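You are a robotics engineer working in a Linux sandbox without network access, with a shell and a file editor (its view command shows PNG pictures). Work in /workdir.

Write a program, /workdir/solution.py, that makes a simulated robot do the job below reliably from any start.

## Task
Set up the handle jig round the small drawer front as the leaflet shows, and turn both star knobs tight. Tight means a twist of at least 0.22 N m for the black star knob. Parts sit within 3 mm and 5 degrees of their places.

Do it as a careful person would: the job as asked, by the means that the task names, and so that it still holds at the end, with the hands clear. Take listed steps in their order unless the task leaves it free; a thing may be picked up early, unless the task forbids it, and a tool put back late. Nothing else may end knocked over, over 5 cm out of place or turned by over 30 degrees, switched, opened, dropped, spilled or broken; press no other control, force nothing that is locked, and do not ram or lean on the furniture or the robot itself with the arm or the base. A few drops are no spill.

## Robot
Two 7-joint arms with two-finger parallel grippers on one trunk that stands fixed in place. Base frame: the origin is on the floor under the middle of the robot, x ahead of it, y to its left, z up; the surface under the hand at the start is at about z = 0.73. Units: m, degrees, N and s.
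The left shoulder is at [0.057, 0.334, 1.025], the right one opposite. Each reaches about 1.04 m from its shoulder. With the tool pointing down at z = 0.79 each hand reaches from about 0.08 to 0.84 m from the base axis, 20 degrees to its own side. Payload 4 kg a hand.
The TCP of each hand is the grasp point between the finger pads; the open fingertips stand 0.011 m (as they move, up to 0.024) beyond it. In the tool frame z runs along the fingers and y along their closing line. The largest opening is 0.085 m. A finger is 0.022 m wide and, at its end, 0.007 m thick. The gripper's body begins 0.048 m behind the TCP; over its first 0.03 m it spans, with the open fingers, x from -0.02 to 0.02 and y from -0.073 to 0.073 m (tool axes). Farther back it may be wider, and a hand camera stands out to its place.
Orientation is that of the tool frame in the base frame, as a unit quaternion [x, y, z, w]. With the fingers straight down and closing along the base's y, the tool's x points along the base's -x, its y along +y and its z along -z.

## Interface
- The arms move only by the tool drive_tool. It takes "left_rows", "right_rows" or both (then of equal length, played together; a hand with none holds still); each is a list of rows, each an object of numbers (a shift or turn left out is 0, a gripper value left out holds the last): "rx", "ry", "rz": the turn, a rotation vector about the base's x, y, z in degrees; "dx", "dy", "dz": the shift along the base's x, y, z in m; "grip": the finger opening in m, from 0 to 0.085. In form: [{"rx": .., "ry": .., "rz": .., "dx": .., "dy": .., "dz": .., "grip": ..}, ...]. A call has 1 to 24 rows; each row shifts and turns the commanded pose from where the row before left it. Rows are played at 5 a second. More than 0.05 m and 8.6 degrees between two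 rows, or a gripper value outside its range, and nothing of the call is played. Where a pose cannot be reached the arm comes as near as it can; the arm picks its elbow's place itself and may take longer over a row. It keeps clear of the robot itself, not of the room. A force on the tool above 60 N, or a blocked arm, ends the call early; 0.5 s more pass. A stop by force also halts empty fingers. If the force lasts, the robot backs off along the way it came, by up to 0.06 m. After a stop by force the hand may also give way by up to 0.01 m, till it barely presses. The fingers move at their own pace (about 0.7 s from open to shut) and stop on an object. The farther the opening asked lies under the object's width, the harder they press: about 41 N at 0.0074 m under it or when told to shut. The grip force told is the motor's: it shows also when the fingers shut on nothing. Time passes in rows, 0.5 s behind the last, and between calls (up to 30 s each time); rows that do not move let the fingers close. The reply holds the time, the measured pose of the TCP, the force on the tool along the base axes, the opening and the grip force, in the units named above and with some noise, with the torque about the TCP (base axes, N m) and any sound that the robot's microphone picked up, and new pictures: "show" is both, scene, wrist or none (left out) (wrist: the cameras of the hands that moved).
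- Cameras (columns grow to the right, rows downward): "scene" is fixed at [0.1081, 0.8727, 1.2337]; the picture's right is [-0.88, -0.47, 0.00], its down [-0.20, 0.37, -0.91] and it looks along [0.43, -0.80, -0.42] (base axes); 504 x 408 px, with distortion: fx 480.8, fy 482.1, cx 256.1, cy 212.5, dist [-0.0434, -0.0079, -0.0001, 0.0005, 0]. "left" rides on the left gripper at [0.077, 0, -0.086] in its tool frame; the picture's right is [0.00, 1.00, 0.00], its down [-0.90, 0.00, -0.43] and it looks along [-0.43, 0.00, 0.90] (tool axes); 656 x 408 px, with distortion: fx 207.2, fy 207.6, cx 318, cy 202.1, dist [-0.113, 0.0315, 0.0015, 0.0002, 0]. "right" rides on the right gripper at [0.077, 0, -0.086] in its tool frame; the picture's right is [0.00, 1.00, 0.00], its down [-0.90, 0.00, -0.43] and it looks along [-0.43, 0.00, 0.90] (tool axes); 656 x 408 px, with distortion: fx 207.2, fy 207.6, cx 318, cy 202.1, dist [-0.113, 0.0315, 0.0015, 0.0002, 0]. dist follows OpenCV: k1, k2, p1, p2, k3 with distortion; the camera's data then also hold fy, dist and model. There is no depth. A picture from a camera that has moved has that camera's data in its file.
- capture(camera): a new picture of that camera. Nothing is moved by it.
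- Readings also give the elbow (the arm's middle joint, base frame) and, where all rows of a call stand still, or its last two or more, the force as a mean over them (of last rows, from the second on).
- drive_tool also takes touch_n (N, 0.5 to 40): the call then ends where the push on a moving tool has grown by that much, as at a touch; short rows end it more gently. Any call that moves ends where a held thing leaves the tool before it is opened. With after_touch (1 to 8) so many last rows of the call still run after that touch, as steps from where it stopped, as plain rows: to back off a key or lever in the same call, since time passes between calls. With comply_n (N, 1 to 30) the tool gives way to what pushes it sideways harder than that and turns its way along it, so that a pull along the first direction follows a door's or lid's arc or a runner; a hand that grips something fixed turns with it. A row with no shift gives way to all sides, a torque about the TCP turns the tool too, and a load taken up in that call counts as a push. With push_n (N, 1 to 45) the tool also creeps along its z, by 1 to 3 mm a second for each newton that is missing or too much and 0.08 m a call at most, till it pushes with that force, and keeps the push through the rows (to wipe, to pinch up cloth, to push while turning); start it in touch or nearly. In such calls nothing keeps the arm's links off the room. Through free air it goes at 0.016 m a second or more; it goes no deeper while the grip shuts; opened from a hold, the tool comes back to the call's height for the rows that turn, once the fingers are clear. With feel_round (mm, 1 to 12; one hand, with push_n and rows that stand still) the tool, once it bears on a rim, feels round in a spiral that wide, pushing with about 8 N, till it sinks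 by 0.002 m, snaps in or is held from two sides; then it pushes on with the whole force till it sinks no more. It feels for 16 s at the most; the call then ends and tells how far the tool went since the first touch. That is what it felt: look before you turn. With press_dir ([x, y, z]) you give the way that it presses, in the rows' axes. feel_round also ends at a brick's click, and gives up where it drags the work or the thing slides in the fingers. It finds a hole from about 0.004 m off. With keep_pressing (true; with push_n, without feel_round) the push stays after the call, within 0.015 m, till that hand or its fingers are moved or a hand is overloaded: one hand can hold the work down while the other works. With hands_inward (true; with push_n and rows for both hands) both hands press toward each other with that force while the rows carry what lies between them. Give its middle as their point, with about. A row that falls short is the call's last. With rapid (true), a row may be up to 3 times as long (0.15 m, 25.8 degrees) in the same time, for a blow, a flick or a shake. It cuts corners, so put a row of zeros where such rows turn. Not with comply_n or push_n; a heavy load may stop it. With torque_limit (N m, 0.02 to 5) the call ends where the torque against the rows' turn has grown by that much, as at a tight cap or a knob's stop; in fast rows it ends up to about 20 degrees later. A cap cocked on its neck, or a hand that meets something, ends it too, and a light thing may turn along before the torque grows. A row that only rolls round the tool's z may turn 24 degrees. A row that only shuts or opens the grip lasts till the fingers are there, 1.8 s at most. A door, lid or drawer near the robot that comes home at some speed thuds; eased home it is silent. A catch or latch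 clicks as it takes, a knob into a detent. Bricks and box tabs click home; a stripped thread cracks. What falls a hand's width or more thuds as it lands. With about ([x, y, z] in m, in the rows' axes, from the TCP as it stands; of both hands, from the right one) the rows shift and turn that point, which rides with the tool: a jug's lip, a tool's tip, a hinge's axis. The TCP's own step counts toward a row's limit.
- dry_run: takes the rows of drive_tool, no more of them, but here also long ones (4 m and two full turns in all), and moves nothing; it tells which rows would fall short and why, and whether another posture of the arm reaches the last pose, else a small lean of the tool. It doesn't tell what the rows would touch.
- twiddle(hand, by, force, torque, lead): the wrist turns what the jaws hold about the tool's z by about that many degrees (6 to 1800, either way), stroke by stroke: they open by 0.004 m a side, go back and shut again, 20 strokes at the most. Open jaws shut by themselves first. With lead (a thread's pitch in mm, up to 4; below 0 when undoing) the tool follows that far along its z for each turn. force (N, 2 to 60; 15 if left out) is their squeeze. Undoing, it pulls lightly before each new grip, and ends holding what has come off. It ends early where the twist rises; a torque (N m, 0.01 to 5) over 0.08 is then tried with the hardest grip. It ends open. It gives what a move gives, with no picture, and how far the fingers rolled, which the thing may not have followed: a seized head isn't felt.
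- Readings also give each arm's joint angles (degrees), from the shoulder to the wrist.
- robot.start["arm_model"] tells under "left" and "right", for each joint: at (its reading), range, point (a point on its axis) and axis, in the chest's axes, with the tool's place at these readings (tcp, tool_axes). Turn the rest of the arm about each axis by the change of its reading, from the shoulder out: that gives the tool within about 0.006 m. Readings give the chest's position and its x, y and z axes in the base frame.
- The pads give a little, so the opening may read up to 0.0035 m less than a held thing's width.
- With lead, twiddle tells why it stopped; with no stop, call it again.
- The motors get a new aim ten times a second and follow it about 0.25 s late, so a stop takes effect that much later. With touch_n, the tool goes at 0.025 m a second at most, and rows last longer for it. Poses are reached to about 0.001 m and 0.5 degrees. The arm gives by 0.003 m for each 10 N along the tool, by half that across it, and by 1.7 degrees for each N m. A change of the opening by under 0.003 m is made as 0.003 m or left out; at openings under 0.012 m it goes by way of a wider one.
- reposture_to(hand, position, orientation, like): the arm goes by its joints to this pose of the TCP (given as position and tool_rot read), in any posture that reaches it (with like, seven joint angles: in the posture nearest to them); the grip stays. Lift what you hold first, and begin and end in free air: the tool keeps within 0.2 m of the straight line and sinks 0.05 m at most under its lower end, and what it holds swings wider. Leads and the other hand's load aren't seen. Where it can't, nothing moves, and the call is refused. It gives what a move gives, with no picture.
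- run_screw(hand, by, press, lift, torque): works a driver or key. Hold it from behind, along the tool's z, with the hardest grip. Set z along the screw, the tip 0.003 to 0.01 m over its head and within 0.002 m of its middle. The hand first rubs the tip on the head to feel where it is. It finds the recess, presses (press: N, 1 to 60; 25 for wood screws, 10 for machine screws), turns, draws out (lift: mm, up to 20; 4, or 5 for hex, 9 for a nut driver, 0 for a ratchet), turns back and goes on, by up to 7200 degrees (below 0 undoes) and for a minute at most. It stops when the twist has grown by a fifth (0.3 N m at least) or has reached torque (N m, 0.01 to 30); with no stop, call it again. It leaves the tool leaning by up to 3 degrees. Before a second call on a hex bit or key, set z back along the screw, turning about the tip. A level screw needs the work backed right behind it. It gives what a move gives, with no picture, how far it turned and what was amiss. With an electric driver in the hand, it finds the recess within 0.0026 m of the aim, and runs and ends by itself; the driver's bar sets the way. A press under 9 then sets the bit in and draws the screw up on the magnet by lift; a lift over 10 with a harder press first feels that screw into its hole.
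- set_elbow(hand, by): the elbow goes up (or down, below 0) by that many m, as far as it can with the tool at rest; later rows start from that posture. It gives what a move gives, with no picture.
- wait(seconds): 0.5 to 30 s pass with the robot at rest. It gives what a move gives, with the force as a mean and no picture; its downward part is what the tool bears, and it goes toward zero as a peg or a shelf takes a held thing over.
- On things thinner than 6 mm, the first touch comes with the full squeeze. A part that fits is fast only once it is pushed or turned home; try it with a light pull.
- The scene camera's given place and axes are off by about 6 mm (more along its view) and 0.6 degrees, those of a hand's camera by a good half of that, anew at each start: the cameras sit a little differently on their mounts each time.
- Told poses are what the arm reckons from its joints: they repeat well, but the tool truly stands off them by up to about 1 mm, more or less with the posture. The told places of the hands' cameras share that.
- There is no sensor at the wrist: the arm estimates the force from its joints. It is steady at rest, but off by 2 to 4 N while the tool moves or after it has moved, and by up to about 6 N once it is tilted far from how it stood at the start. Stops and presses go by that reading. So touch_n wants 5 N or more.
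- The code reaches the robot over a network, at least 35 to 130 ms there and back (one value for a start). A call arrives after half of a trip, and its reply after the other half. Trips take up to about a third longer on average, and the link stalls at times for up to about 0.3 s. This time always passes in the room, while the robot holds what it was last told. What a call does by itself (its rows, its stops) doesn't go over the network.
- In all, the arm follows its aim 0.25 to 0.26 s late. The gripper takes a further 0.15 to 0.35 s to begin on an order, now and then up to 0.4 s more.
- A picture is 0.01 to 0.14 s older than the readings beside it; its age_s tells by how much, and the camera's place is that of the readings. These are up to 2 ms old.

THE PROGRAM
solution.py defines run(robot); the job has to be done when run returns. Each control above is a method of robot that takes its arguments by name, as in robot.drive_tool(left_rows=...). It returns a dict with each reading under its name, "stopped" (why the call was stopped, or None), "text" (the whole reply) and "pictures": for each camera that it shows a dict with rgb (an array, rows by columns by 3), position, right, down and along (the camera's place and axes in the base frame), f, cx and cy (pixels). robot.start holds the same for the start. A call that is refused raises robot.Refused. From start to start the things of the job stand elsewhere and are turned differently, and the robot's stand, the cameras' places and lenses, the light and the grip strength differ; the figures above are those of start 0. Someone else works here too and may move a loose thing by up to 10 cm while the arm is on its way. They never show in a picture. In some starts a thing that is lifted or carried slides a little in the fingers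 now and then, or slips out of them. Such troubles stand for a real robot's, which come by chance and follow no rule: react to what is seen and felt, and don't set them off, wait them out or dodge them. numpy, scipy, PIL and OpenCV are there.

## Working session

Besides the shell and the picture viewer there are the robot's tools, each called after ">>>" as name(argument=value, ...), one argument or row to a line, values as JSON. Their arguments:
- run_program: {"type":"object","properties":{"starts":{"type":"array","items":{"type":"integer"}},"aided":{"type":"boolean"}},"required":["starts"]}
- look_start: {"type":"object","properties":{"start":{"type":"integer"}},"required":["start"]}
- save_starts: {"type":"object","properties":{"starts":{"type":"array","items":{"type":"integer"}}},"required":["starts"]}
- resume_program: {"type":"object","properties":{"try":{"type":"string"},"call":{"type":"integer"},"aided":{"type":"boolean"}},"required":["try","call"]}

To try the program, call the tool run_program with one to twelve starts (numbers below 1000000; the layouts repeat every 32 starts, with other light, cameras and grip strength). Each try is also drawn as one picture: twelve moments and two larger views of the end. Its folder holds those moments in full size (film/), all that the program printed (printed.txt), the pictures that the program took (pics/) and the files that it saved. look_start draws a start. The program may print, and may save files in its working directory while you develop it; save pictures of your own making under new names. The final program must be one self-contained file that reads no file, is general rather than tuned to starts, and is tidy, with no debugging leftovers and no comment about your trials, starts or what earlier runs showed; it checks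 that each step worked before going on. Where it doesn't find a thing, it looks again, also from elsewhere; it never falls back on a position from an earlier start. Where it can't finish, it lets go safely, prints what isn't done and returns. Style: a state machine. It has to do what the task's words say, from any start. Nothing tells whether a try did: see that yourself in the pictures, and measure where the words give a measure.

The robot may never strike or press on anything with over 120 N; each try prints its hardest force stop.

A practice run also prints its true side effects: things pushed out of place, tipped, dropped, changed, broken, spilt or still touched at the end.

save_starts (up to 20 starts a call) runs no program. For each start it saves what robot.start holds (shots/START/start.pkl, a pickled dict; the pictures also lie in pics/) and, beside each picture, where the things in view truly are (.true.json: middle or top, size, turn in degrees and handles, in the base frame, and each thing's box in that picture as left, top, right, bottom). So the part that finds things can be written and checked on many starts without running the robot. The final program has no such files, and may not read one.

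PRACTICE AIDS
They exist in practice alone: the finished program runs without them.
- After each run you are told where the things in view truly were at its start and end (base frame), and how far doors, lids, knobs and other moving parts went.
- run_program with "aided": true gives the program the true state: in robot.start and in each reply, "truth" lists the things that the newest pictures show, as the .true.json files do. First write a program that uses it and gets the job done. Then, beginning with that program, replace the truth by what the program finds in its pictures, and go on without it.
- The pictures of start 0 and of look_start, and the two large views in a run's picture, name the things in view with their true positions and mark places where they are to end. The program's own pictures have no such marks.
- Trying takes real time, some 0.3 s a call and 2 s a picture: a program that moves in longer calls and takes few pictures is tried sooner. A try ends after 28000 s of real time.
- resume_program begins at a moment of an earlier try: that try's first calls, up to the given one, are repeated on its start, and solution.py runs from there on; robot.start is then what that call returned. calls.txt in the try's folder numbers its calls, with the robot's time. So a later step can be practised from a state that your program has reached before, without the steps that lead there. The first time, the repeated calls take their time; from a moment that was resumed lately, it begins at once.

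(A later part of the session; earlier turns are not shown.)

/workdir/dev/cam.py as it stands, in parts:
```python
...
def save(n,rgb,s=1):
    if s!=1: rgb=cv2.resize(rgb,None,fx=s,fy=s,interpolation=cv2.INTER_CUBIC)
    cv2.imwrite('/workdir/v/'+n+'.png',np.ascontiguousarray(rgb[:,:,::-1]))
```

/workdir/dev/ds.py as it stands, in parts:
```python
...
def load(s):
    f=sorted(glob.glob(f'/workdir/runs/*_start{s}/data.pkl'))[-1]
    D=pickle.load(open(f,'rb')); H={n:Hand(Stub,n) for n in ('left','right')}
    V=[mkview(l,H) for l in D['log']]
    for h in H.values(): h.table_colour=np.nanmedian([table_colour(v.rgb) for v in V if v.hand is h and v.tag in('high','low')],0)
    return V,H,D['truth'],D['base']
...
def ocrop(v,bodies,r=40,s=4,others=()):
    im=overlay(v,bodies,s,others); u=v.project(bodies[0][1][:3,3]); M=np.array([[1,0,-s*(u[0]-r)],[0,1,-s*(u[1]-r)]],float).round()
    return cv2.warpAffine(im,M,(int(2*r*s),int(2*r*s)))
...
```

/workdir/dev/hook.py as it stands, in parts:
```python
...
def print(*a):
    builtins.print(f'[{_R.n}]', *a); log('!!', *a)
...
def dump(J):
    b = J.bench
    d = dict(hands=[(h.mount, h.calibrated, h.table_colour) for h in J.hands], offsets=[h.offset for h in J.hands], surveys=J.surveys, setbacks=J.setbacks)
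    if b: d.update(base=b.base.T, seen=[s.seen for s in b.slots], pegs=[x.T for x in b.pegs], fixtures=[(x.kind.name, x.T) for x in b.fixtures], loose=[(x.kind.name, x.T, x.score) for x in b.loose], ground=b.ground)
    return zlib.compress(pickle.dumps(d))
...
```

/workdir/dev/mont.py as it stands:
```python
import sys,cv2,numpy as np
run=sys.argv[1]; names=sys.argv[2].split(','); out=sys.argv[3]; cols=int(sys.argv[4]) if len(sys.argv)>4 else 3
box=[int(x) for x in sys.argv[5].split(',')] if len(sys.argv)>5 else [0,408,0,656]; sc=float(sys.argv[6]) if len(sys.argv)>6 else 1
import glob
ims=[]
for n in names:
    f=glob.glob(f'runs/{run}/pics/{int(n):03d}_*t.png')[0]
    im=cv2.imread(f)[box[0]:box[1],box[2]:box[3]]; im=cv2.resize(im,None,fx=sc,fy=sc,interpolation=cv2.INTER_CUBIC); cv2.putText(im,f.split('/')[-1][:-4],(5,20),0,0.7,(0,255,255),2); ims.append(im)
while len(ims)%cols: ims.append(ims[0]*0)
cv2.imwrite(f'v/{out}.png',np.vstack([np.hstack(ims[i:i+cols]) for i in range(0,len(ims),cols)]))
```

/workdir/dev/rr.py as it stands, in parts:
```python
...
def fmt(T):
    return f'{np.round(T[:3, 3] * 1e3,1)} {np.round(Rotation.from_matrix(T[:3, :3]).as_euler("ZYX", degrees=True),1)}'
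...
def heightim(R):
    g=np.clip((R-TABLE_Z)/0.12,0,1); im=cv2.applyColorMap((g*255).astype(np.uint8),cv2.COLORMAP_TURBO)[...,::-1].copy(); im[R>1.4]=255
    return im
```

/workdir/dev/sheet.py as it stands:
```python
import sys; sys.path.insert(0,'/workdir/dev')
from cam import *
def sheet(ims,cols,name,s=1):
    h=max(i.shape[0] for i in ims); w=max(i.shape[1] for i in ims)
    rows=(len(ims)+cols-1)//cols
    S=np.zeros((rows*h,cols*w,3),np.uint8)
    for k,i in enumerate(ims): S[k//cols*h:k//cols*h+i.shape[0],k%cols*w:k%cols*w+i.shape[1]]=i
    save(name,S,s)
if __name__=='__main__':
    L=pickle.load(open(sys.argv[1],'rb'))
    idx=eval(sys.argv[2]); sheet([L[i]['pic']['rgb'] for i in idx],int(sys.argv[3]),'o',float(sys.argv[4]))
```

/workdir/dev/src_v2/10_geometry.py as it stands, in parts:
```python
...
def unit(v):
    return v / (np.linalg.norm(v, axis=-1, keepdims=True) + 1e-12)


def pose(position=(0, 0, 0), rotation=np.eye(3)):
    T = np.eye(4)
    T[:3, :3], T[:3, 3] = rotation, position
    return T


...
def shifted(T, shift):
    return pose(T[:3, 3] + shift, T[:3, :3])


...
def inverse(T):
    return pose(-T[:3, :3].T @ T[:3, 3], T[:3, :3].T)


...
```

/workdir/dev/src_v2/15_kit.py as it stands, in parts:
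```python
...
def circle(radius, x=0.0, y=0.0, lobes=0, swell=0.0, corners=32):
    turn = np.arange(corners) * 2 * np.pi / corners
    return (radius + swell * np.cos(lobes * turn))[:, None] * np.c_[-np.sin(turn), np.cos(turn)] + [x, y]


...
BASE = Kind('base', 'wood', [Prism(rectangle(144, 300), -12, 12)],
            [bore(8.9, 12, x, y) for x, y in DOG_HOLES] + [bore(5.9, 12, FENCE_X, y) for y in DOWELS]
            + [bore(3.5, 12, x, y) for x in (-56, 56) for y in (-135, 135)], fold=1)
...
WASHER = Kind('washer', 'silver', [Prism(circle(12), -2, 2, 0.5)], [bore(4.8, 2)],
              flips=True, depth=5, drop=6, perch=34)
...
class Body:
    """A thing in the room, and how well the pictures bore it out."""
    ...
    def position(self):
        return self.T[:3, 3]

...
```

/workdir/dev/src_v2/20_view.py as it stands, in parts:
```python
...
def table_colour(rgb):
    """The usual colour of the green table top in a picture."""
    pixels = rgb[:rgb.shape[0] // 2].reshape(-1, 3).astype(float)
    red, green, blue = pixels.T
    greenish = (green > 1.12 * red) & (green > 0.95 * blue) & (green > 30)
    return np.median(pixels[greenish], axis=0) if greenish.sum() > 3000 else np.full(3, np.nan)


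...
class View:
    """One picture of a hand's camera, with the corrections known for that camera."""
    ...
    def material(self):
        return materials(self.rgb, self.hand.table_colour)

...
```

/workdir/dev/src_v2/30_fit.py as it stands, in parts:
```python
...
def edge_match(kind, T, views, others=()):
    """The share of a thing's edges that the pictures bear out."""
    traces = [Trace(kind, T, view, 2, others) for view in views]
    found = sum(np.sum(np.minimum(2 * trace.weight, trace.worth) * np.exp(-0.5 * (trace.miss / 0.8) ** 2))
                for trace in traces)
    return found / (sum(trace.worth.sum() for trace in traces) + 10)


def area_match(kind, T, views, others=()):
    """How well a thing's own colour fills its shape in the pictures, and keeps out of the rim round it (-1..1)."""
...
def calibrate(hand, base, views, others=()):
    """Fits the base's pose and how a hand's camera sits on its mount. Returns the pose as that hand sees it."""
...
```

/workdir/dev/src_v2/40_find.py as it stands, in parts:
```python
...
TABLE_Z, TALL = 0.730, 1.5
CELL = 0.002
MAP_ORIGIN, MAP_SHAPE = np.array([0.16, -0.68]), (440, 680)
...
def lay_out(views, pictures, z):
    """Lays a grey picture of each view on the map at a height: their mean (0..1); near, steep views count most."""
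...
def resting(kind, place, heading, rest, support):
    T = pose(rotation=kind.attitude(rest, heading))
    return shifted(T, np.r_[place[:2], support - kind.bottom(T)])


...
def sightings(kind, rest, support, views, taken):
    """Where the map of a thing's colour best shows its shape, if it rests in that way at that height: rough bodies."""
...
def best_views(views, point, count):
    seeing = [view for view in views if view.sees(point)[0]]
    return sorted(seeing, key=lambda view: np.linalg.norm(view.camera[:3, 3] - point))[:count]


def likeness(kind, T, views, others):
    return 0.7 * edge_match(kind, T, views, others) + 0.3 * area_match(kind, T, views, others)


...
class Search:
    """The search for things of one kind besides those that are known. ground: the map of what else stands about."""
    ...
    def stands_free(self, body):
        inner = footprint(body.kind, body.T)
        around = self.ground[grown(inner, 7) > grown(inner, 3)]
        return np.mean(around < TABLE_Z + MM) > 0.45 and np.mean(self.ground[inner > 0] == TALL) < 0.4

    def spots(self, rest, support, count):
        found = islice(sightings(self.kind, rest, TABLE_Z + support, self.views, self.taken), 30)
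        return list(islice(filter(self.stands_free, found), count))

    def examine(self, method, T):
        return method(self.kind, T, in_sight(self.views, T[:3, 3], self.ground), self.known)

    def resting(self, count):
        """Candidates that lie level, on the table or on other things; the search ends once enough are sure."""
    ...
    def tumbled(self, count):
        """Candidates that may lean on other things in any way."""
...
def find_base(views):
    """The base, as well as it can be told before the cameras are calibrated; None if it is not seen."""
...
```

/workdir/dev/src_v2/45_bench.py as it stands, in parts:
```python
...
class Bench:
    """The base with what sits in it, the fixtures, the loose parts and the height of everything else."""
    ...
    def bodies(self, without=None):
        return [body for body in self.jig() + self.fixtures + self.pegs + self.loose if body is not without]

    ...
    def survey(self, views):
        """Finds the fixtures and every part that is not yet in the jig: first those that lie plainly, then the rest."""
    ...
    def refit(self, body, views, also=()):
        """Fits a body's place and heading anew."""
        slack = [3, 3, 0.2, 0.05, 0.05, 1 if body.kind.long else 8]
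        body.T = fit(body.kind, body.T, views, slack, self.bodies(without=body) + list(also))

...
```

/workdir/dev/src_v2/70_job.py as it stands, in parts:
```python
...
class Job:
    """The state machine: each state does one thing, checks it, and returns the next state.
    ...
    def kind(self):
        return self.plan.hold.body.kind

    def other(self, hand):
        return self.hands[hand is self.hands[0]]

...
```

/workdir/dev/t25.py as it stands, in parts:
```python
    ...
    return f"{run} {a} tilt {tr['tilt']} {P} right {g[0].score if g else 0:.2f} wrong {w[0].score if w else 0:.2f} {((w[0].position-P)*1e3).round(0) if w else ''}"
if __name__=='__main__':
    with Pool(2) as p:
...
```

View /workdir/v/m130.png

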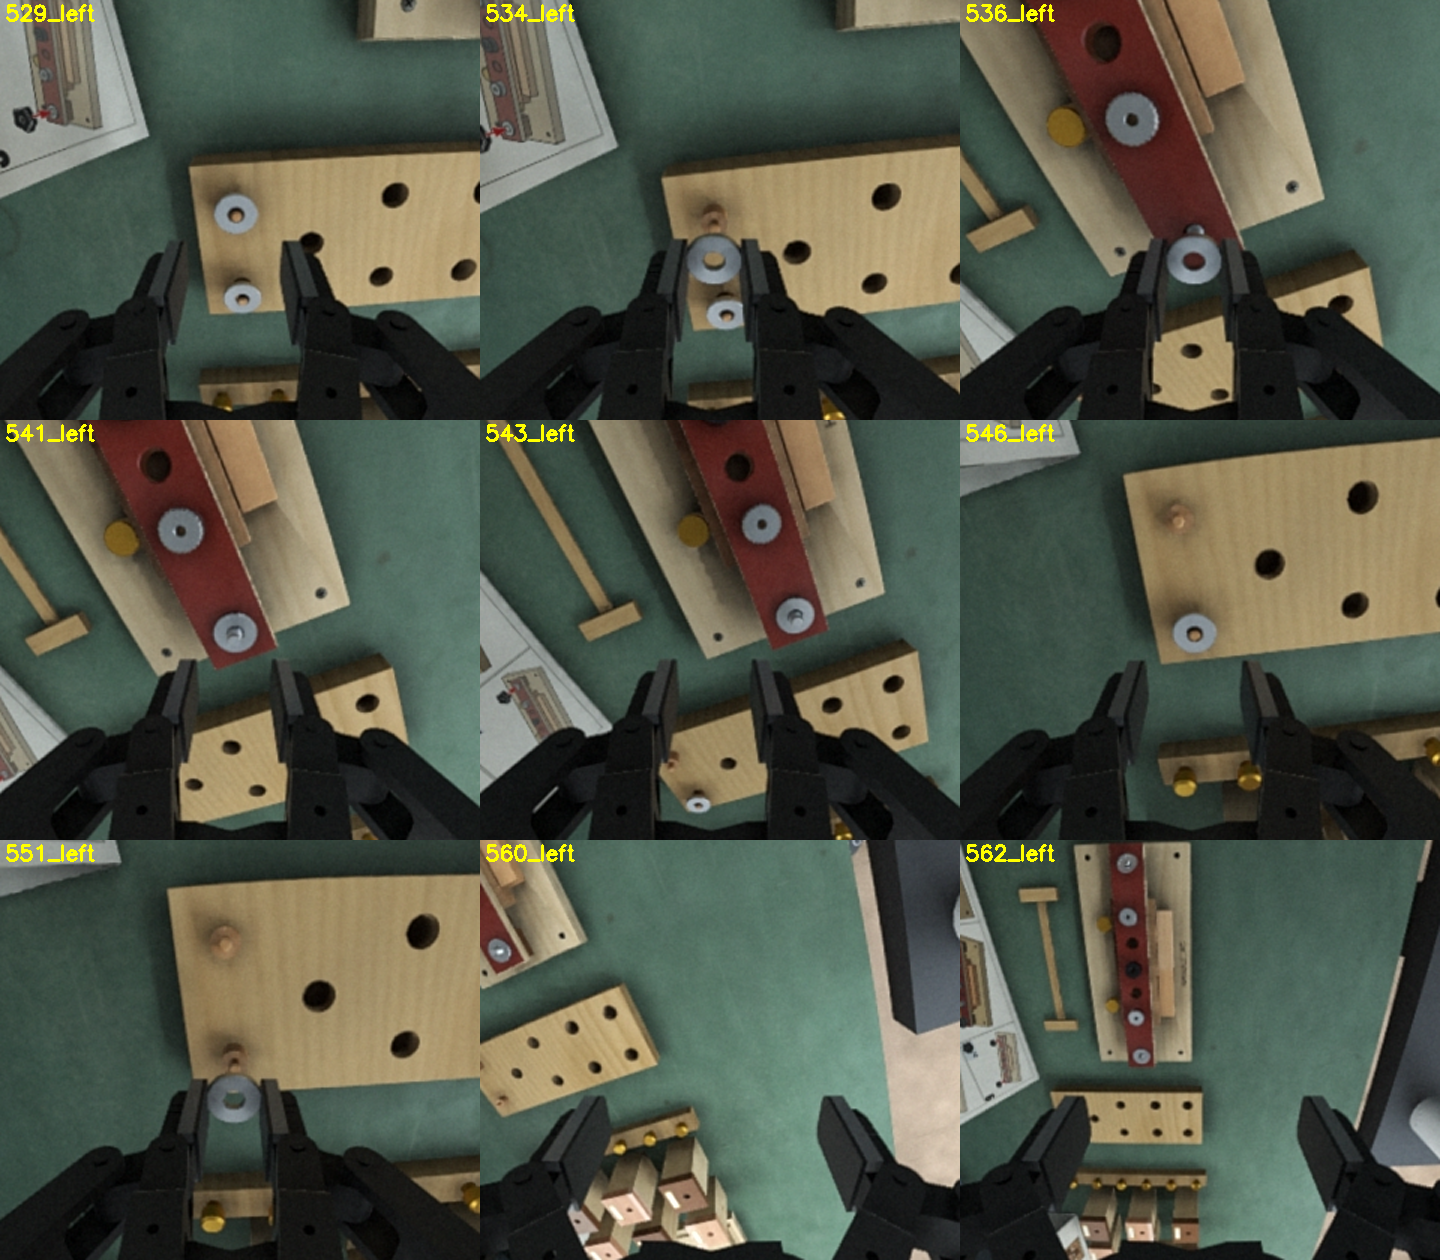

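```bash
cd /workdir && cat dev/ds.py | head -40; cat runs/050_start130/pics/644_right.json; python dev/mont.py 050_start130 644,646,648,650,653,656,658,599,601 m130b 3 0,330,130,560 1.1
```

```text
import sys,glob,pickle,os,time
sys.path.insert(0,'/workdir/dev')
for f in sorted(glob.glob('/workdir/src/[0-9]*.py')): exec(compile(open(f).read(),f,'exec'))
from cam import save
from sheet import sheet
np.set_printoptions(precision=4,suppress=True,linewidth=200)
class Stub:
    start={'left_position':[0,0,0],'left_tool_rot':[0,1,0,0],'right_position':[0,0,0],'right_tool_rot':[0,1,0,0],'left_finger_gap':.085,'right_finger_gap':.085}
def mkview(l,H):
    p=dict(l['pic']); p['rgb']=cv2.imdecode(p['rgb'],1)
    v=View(p,H[l['hand']],l['tool'],l['gap']); v.tag=l['tag']; v.truth=l['truth']; return v
def load(s):
    f=sorted(glob.glob(f'/workdir/runs/*_start{s}/data.pkl'))[-1]
    D=pickle.load(open(f,'rb')); H={n:Hand(Stub,n) for n in ('left','right')}
    V=[mkview(l,H) for l in D['log']]
    for h in H.values(): h.table_colour=np.nanmedian([table_colour(v.rgb) for v in V if v.hand is h and v.tag in('high','low')],0)
    return V,H,D['truth'],D['base']
STARTS=sorted({int(f.split('start')[1].split('/')[0]) for f in glob.glob('/workdir/runs/*/data.pkl')})
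def crop(v,P,r=40,s=4):
    u=v.project(np.array(P,float)); M=np.array([[s,0,-s*(u[0]-r)],[0,s,-s*(u[1]-r)]],float)
    return cv2.warpAffine(v.rgb,M,(2*r*s,2*r*s),flags=cv2.INTER_CUBIC)

def overlay(v,bodies,s=1,others=(),found=True):
    im=cv2.resize(v.rgb,None,fx=s,fy=s,interpolation=cv2.INTER_CUBIC)
    for k,T in bodies:
        t=Trace(k,T,v,2,others)
        for u,o,w,m in zip(v.project(t.points),t.outline,t.weight,t.miss):
            cv2.circle(im,tuple(np.round((u+.5)*s-.5).astype(int)),1,((0,255,0) if o else (0,255,255)) if w>.25 and abs(m)<1 else (255,0,255),-1)
    return im
def ocrop(v,bodies,r=40,s=4,others=()):
    im=overlay(v,bodies,s,others); u=v.project(bodies[0][1][:3,3]); M=np.array([[1,0,-s*(u[0]-r)],[0,1,-s*(u[1]-r)]],float).round()
    return cv2.warpAffine(im,M,(int(2*r*s),int(2*r*s)))
PAL=dict(table=(0,90,0),brass=(255,255,0),silver=(255,255,255),black=(0,0,255),brown=(140,60,0),wood=(0,200,200),red=(255,0,0))
def matim(v):
    S=np.stack([v.material[k] for k in PAL],-1); return (np.array(list(PAL.values()))[S.argmax(-1)]*(S.max(-1)/255.*(.3+.7*(v.clear>0)))[...,None]).astype(np.uint8)
KINDS={'brass dog':DOG,'silver drill bush':SILVER_BUSH,'black drill bush':BLACK_BUSH,'small drawer front':FRONT,'dowelled fence':FENCE,'red guide bar':BAR,'spacer block':SPACER,'thick washer':WASHER,'black star knob':KNOB}
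def loadc(s):
    V,H,T,B=load(s); M=pickle.load(open('/workdir/dev/mounts.pkl','rb'))
    for h in H.values(): h.mount,h.base=M[s,h.name]; h.calibrated=True
    return V,H,T,B
{"position": [0.5593, -0.0193, 0.9717], "right": [-0.9401, 0.3408, -0.0014], "down": [0.3064, 0.8468, 0.4347], "along": [0.1493, 0.4083, -0.9005], "f": 207.2, "cx": 318.0, "cy": 202.1, "fy": 207.6, "dist": [-0.113, 0.0315, 0.0015, 0.0002, 0], "model": "radial", "age_s": 0.037}
```

View /workdir/v/m130b.png

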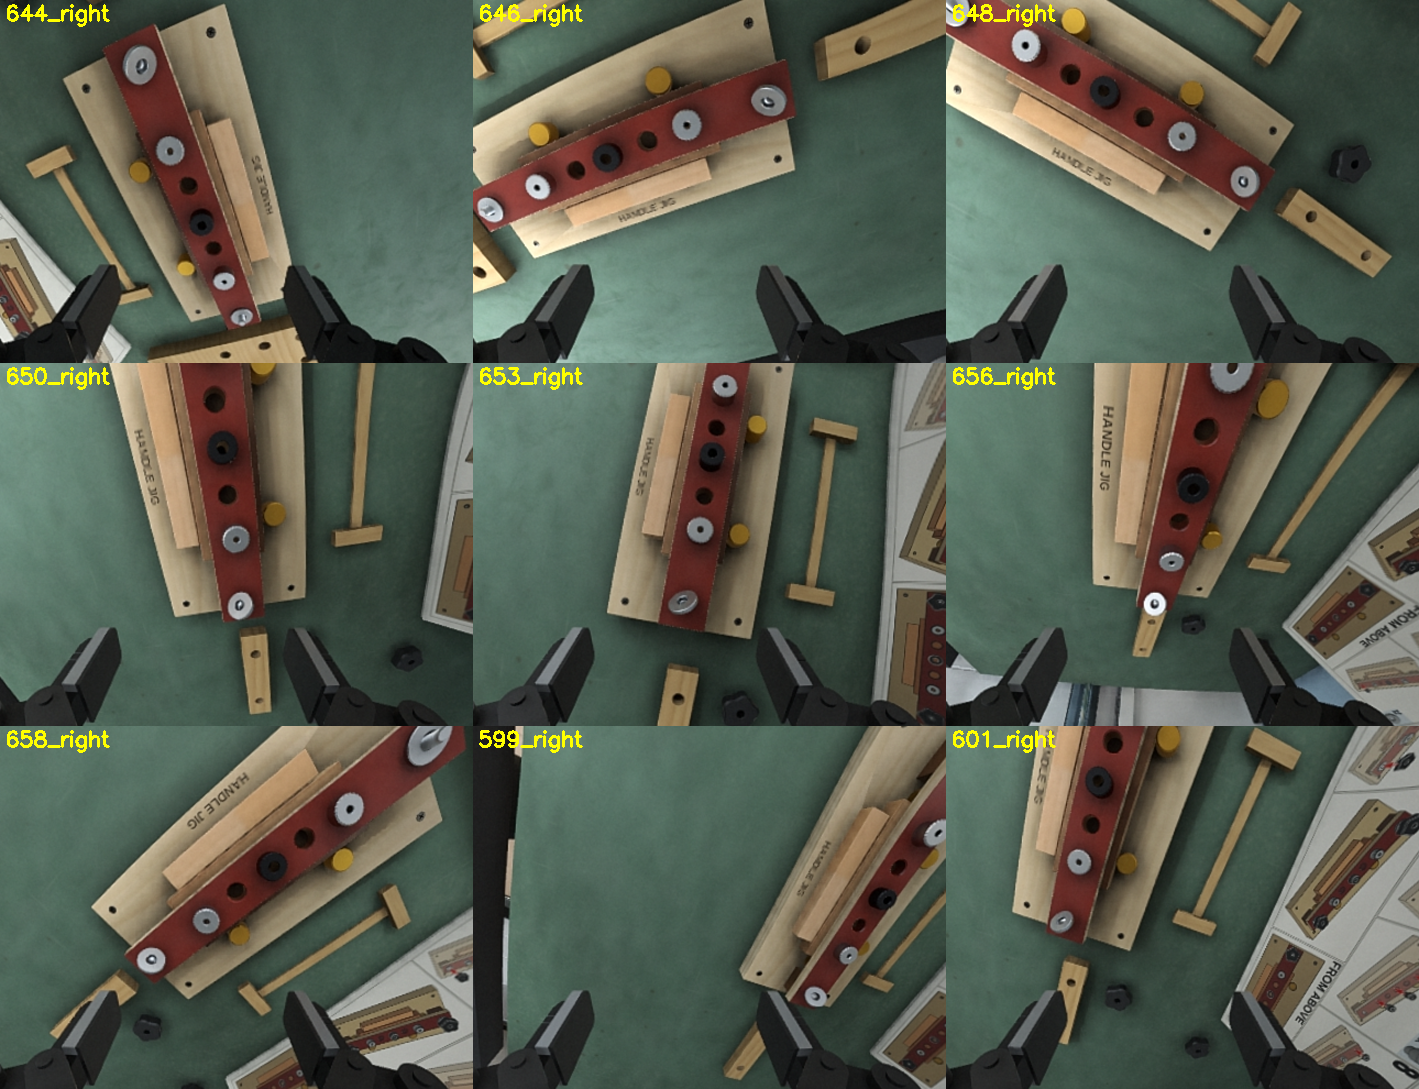

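```bash
cd /workdir && cat runs/050_start130/pics/000_left.json; cat runs/050_start130/pics/005_left.json; echo; cat > dev/plain.py <<'E'
# rebuild views of a plain (non-dev) run from its pics
exec(open('/workdir/dev/rr.py').read())
import json
def plain_views(run, H, a, b, gap=0.085):
    out=[]
    MOUNT=pose([0.077,0,-0.086], np.array([[0,1,0],unit(np.array([-0.9009,0,-0.434])),unit(np.array([-0.434,0,0.9009]))]).T)
    for f in sorted(glob.glob(f'/workdir/runs/{run}/pics/*t.png'),key=lambda f:int(f.split('/')[-1].split('_')[0])):
        n=int(f.split('/')[-1].split('_')[0])
        if a<=n<=b:
            p=json.load(open(f[:-3]+'json')); p['rgb']=cv2.imread(f)[...,::-1]
            R=Rotation.from_matrix(np.array([p['right'],p['down'],p['along']]).T).as_matrix()
            p['right'],p['down'],p['along']=R.T
            tool=pose(p['position'],R)@inverse(MOUNT)
            v=View(p,H['right' in f.split('/')[-1]],tool,gap); v.n=n; out.append(v)
    return out
def plain_job(run, last):
    J=Job(Stub); V=plain_views(run,J.hands,1,last)
    for h in J.hands: h.table_colour=np.nanmedian([table_colour(v.rgb) for v in V if v.hand is h],0)
    J.bench=Bench(find_base(V))
    for h in J.hands:
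        seen=calibrate(h,J.bench.base.T,[v for v in V if v.hand is h])
        if J.other(h).calibrated: h.offset=J.bench.base.position-seen[:3,3]
        J.bench.base.T=shifted(seen,h.offset)
    J.bench.refit(J.bench.base,best_views(V,J.bench.base.position,12))
    J.bench.survey(V)
    return J
E
cat > dev/t30.py <<'E'
exec(open('/workdir/dev/plain.py').read())
run='050_start130'
J=plain_job(run,122); b=J.bench
print(fmt(b.base.T))
for x in b.fixtures+b.loose: print(x.kind.name,round(x.score,2),fmt(x.T))
pickle.dump(dict(hands=[(h.mount,h.calibrated,h.table_colour,h.offset) for h in J.hands],base=b.base.T,fix=[(x.kind.name,x.T) for x in b.fixtures]),open('dev/s130.pkl','wb'))
E
time python dev/t30.py
```

```text
{"position": [0.4128, 0.236, 1.1091], "right": [-0.0018, 1.0, -0.003], "down": [0.9021, 0.0029, 0.4316], "along": [0.4316, -0.0019, -0.9021], "f": 207.2, "cx": 318.0, "cy": 202.1, "fy": 207.6, "dist": [-0.113, 0.0315, 0.0015, 0.0002, 0], "model": "radial", "age_s": 0.029}{"position": [0.3802, 0.2839, 1.1073], "right": [-1.0, -0.0029, 0.0001], "down": [-0.0026, 0.9029, 0.43], "along": [-0.0013, 0.43, -0.9029], "f": 207.2, "cx": 318.0, "cy": 202.1, "fy": 207.6, "dist": [-0.113, 0.0315, 0.0015, 0.0002, 0], "model": "radial", "age_s": 0.028}
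[589.8  60.8 742.5] [-0. -0. -0.]
rack 0.82 [629.8 326.2 742. ] [90. -0. -0.]
fence stand 0.72 [ 602.6 -208.9  739.4] [-0.1  2.2  0.3]
guide bar 0.64 [725.2  60.9 746.4] [-0.1 -0.  -0. ]
drawer front 0.75 [ 522.4 -259.9  739. ] [ 7.4 -0.   0. ]
fence 0.82 [ 422.2 -105.5  745.5] [61.4  0.  -0. ]
star knob 0.84 [ 816.4 -221.4  740.5] [42.4  0.  -0. ]
star knob 0.82 [ 668.7 -168.3  740.5] [65.9 -0.   0. ]
spacer block 0.78 [429.6  99.3 739.5] [38.2  0.   0. ]
spacer block 0.75 [ 754.5 -312.3  739.5] [ 1. -0. -0.]
brass dog 0.71 [387.9 258.4 746.8] [7.6 0.  0. ]
brass dog 0.69 [480.8 205.5 746.8] [-8.4  0.  -0. ]
brass dog 0.68 [389.7 366.8 746.8] [6.2 0.  0. ]
brass dog 0.66 [496.9 141.7 746.8] [-8.8  0.   0. ]
washer 0.81 [734.9 356.  766. ] [ 0. -0.  0.]
washer 0.81 [734.8 296.  766. ] [-0. -0. -0.]
silver bush 0.86 [672.8 133.8 741.5] [ 0.1 -0.  -0. ]
silver bush 0.77 [792.  354.1 741.5] [ 0. -0. -0.]
black bush 0.64 [538.8 223.4 741.5] [ 171.5   -0.  -180. ]
real	0m26.357s
user	0m27.569s
sys	0m1.533s
```

```bash
cd /workdir && cat > dev/t31.py <<'E'
exec(open('/workdir/dev/plain.py').read())
run='050_start130'
d=pickle.load(open('dev/s130.pkl','rb')); J=Job(Stub)
for h,x in zip(J.hands,d['hands']): h.mount,h.calibrated,h.table_colour,h.offset=x
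b=J.bench=Bench(Body(BASE,d['base'])); b.fixtures=[Body(_KINDS[n],T) for n,T in d['fix']]
for s in b.slots:
    if s.step<8 or (s.step==8 and s.local[1,3]>0): s.seen=s.local
V=plain_views(run,J.hands,560,658)
if __name__=='__main__':
  print(len(V))
  b.survey(V)
  for x in b.loose: print(x.kind.name,round(x.score,2),fmt(x.T))
  S=Search(WASHER,V,b.bodies(),b.ground)
  for x in S.resting(1): print('rest',round(x.score,2),fmt(x.T))
  for sup in np.arange(0,0.074,0.008):
    for r in S.spots(0,sup,3): print(round(sup,3),round(r.score,2),fmt(r.T))
  print('tumbled',[(round(x.score,2),fmt(x.T)) for x in S.tumbled(1)])
  x=S.examine(identify_tumbled,pose([0.588,-0.061,0.795])); print('direct',x.score,fmt(x.T),S.stands_free(x))
  vs=best_views(V,x.position,6)
  print(likeness(WASHER,x.T,vs,b.bodies()),edge_match(WASHER,x.T,vs,b.bodies()),area_match(WASHER,x.T,vs))
  save('v/w130.png',np.hstack([ocrop(v,[(WASHER,x.T)],28,4,b.bodies()) for v in vs]))
E
time python dev/t31.py
```

```text
41
star knob 0.85 [ 816.5 -221.2  740.5] [41.7  0.   0. ]
star knob 0.83 [ 668.8 -168.3  740.5] [65.8 -0.   0. ]
rest 0.15 [ 274.  -495.7  766. ] [ 0.  0. -0.]
rest 0.19 [ 416.2 -495.1  766. ] [-0. -0. -0.]
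rest 0.19 [793.5 252.  766. ] [-0.1  0.   0. ]
rest 0.2 [ 851.4 -155.6  766. ] [-0.1 -0.   0. ]
rest 0.33 [965.8 264.6 732. ] [0. 0. 0.]
rest 0.31 [ 839.3 -146.3  732. ] [-0.6  0.  -0. ]
rest 0.0 [ 274. -508.  756.] [0. 0. 0.]
rest 0.0 [ 418. -508.  756.] [0. 0. 0.]
rest 0.0 [ 830. -156.  756.] [0. 0. 0.]
rest 0.0 [792. 248. 756.] [0. 0. 0.]
rest 0.08 [ 271.5 -518.1  738.8] [ 0.1  0.  -0. ]
rest 0.0 [958. 266. 744.] [0. 0. 0.]
rest 0.01 [ 833.7 -149.5  742.6] [ 0.1 -0.  -0. ]
rest 0.0 [794. 248. 744.] [0. 0. 0.]
rest 0.0 [ 272. -492.  774.] [0. 0. 0.]
rest 0.0 [ 414. -494.  774.] [0. 0. 0.]
rest 0.0 [894. 266. 774.] [0. 0. 0.]
rest 0.0 [ 272. -516.  774.] [0. 0. 0.]
rest 0.0 [ 272. -480.  787.] [0. 0. 0.]
rest 0.0 [932. 272. 787.] [0. 0. 0.]
rest 0.0 [868. 264. 787.] [0. 0. 0.]
rest 0.0 [906. 268. 787.] [0. 0. 0.]
0.0 0.41 [966. 266. 732.] [0. 0. 0.]
0.0 0.39 [ 836. -148.  732.] [0. 0. 0.]
0.008 0.43 [960. 266. 740.] [0. 0. 0.]
0.008 0.42 [ 834. -152.  740.] [0. 0. 0.]
0.008 0.38 [794. 246. 740.] [0. 0. 0.]
0.016 0.47 [ 274. -514.  748.] [0. 0. 0.]
0.016 0.41 [ 832. -154.  748.] [0. 0. 0.]
0.016 0.36 [794. 248. 748.] [0. 0. 0.]
0.024 0.45 [ 274. -508.  756.] [0. 0. 0.]
0.024 0.38 [ 418. -508.  756.] [0. 0. 0.]
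0.024 0.35 [ 830. -156.  756.] [0. 0. 0.]
0.032 0.44 [ 274. -500.  764.] [0. 0. 0.]
0.032 0.37 [ 416. -502.  764.] [0. 0. 0.]
0.032 0.31 [792. 250. 764.] [0. 0. 0.]
0.04 0.42 [ 272. -494.  772.] [0. 0. 0.]
0.04 0.35 [ 416. -496.  772.] [0. 0. 0.]
0.04 0.29 [ 272. -516.  772.] [0. 0. 0.]
0.048 0.41 [ 272. -486.  780.] [0. 0. 0.]
0.048 0.34 [936. 272. 780.] [0. 0. 0.]
0.048 0.34 [ 414. -490.  780.] [0. 0. 0.]
0.056 0.4 [ 272. -480.  788.] [0. 0. 0.]
0.056 0.34 [932. 272. 788.] [0. 0. 0.]
0.056 0.33 [866. 264. 788.] [0. 0. 0.]
0.064 0.4 [ 272. -474.  796.] [0. 0. 0.]
0.064 0.37 [928. 274. 796.] [0. 0. 0.]
0.064 0.35 [864. 266. 796.] [0. 0. 0.]
0.072 0.4 [ 272. -470.  804.] [0. 0. 0.]
0.072 0.39 [922. 274. 804.] [0. 0. 0.]
0.072 0.36 [ 952. -176.  804.] [0. 0. 0.]
tumbled []
direct 0.6634610179552962 [588.2 -62.2 795. ] [ 86.9  51.5 -32.1] True
0.7234610179552962 0.8243389228008428 0.48807923998235414
real	0m16.948s
user	0m18.265s
sys	0m1.309s
```

```bash
cd /workdir && cat > dev/t32.py <<'E'
exec(open('/workdir/dev/t31.py').read().split("if __name__")[0])
b.survey(V)
S=Search(WASHER,V,b.bodies(),b.ground)
ims=[]
for sup in (0.056,0.064):
    L=list(islice(sightings(WASHER,0,TABLE_Z+sup,V,S.taken),200))
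    print(len(L),[ (i,round(float(r.score),2),fmt(r.T)) for i,r in enumerate(L) if np.linalg.norm(r.position[:2]-[.588,-.062])<.02], L[29].score)
    p=lay_out(V,[v.material['silver'] for v in V],TABLE_Z+sup+0.003)
    im=np.dstack([(p*255).astype(np.uint8)]*3); im[S.taken>0,0]=128
    for r in L[:30]:
        c=((r.position[:2]-MAP_ORIGIN)/CELL).astype(int); cv2.circle(im,(int(c[1]),int(c[0])),7,(0,255,0) if S.stands_free(r) else (255,0,0),1)
    ims.append(im)
save('v/w130m.png',np.vstack([np.hstack(ims),np.hstack([heightim(b.ground),heightim(b.ground)*0])]))
E
python dev/t32.py
```

```text
200 [(12, 0.28, '[590. -66. 788.] [0. 0. 0.]')] 0.23684669
200 [(10, 0.28, '[588. -62. 796.] [0. 0. 0.]')] 0.23636526
```

View /workdir/v/w130m.png

```text
The path /workdir/v/w130m.png does not exist. Please provide a valid path.
```

```bash
cd /workdir && cat dev/ed.py; cat dev/cam.py | head -20; grep -n "Search(" src/*.py; ls dev/*.py | tr '\n' ' '; ls runs | awk -F_ '{print $1}' | uniq -c | tr '\n' ' '
```

```text
def sub(path, old, new):
    path='/workdir/'+path; s=open(path).read(); assert s.count(old)==1,(path,old,s.count(old)); open(path,'w').write(s.replace(old,new))
def between(path,a,b,new):
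    path='/workdir/'+path; s=open(path).read(); i=s.index(a); j=s.index(b,i) if b else len(s); open(path,'w').write(s[:i]+new+s[j:])
G,K,V,T,F,B,H,P,J=['src/'+n+'.py' for n in '10_geometry 15_kit 20_view 30_fit 40_find 45_bench 50_hand 60_plan 70_job'.split()]
import numpy as np, cv2, json, pickle
def loadpic(path):
    d=json.load(open(path[:-4]+'.json'))
    d={k:(np.array(v,float) if isinstance(v,list) else v) for k,v in d.items()}
    d['rgb']=cv2.imread(path)[:,:,::-1].copy()
    return d
def K(p): return np.array([[p['f'],0,p['cx']],[0,p['fy'],p['cy']],[0,0,1.]])
def Rm(p): return np.array([p['right'],p['down'],p['along']])
def proj(p,X):
    X=np.asarray(X,float); c=(X-p['position'])@Rm(p).T
    x=c[...,0]/c[...,2]; y=c[...,1]/c[...,2]
    k1,k2,p1,p2,k3=p['dist']; r2=x*x+y*y
    s=1+k1*r2+k2*r2*r2+k3*r2**3
    xd=x*s+2*p1*x*y+p2*(r2+2*x*x); yd=y*s+p1*(r2+2*y*y)+2*p2*x*y
    return np.stack([p['f']*xd+p['cx'],p['fy']*yd+p['cy']],-1)
def ray(p,uv):
    uv=np.asarray(uv,float)
    n=cv2.undistortPointsIter(uv.reshape(-1,1,2),K(p),np.array(p['dist']),None,None,(3,50,1e-9)).reshape(-1,2)
    d=np.c_[n,np.ones(len(n))]@Rm(p)
    return (d/np.linalg.norm(d,axis=1,keepdims=True)).reshape(uv.shape[:-1]+(3,))
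src/45_bench.py:43:                search = Search(kind, views, self.bodies(), self.ground)
src/45_bench.py:53:            candidates += Search(kind, views, self.bodies(), self.ground).tumbled(self.missing(kind))
dev/aim.py dev/ba1.py dev/cal.py dev/cam.py dev/col.py dev/collect.py dev/det.py dev/dims.py dev/ds.py dev/ed.py dev/elb.py dev/ends.py dev/final_v1.py dev/final_v2.py dev/gm.py dev/gm2.py dev/hook.py dev/mont.py dev/mot.py dev/movelong.py dev/movesim.py dev/pf.py dev/plain.py dev/plansim.py dev/regm.py dev/rest.py dev/restsim.py dev/rr.py dev/scan.py dev/sheet.py dev/show.py dev/slides.py dev/sv.py dev/sw.py dev/t1.py dev/t10.py dev/t2.py dev/t20.py dev/t21.py dev/t22.py dev/t23.py dev/t24.py dev/t25.py dev/t3.py dev/t30.py dev/t31.py dev/t32.py dev/t4.py dev/t5.py dev/t6.py dev/t7.py dev/t8.py dev/t9.py dev/truth.py dev/why.py       1 002       1 004       1 005       1 006       3 007       1 008       1 009       1 010      12 011       1 012       1 013       3 014       1 015       1 016       6 017       6 018       1 019       1 020      12 021      12 022      10 023      10 024       1 025       1 026       1 027       1 028      12 029       1 030       1 031       1 032       1 033       1 034       1 035       1 036       1 037       1 038       1 039       1 040       1 041       1 042       1 043       1 044      12 045      12 046      12 047      12 048       1 049      12 050 
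```

```bash
cd /workdir && python dev/mont.py 050_start130 188,193,195,201,203,209,211,172,174 m130c 3 80,330,190,450 1.8; awk 'NR>=170 && NR<=205' runs/050_start130/calls.txt | tr '\n' ';'
```

```text
170 322.0 s drive_tool;171 322.9 s drive_tool;172 324.2 s drive_tool;173 328.6 s drive_tool;174 329.8 s drive_tool;175 330.5 s drive_tool;176 331.4 s drive_tool;177 332.2 s drive_tool;178 333.1 s drive_tool;179 334.4 s drive_tool;180 337.9 s drive_tool;181 338.9 s drive_tool;182 341.0 s wait;183 344.5 s drive_tool;184 346.7 s drive_tool;185 348.1 s drive_tool;186 349.5 s drive_tool;187 352.2 s drive_tool;188 353.6 s drive_tool;189 355.4 s drive_tool;190 356.8 s drive_tool;191 357.5 s drive_tool;192 359.6 s drive_tool;193 360.4 s drive_tool;194 363.2 s drive_tool;195 364.0 s drive_tool;196 367.2 s drive_tool;197 368.0 s drive_tool;198 369.2 s drive_tool;199 370.0 s drive_tool;200 371.4 s drive_tool;201 372.2 s drive_tool;202 374.2 s drive_tool;203 375.0 s drive_tool;204 376.4 s drive_tool;205 377.2 s drive_tool;
```

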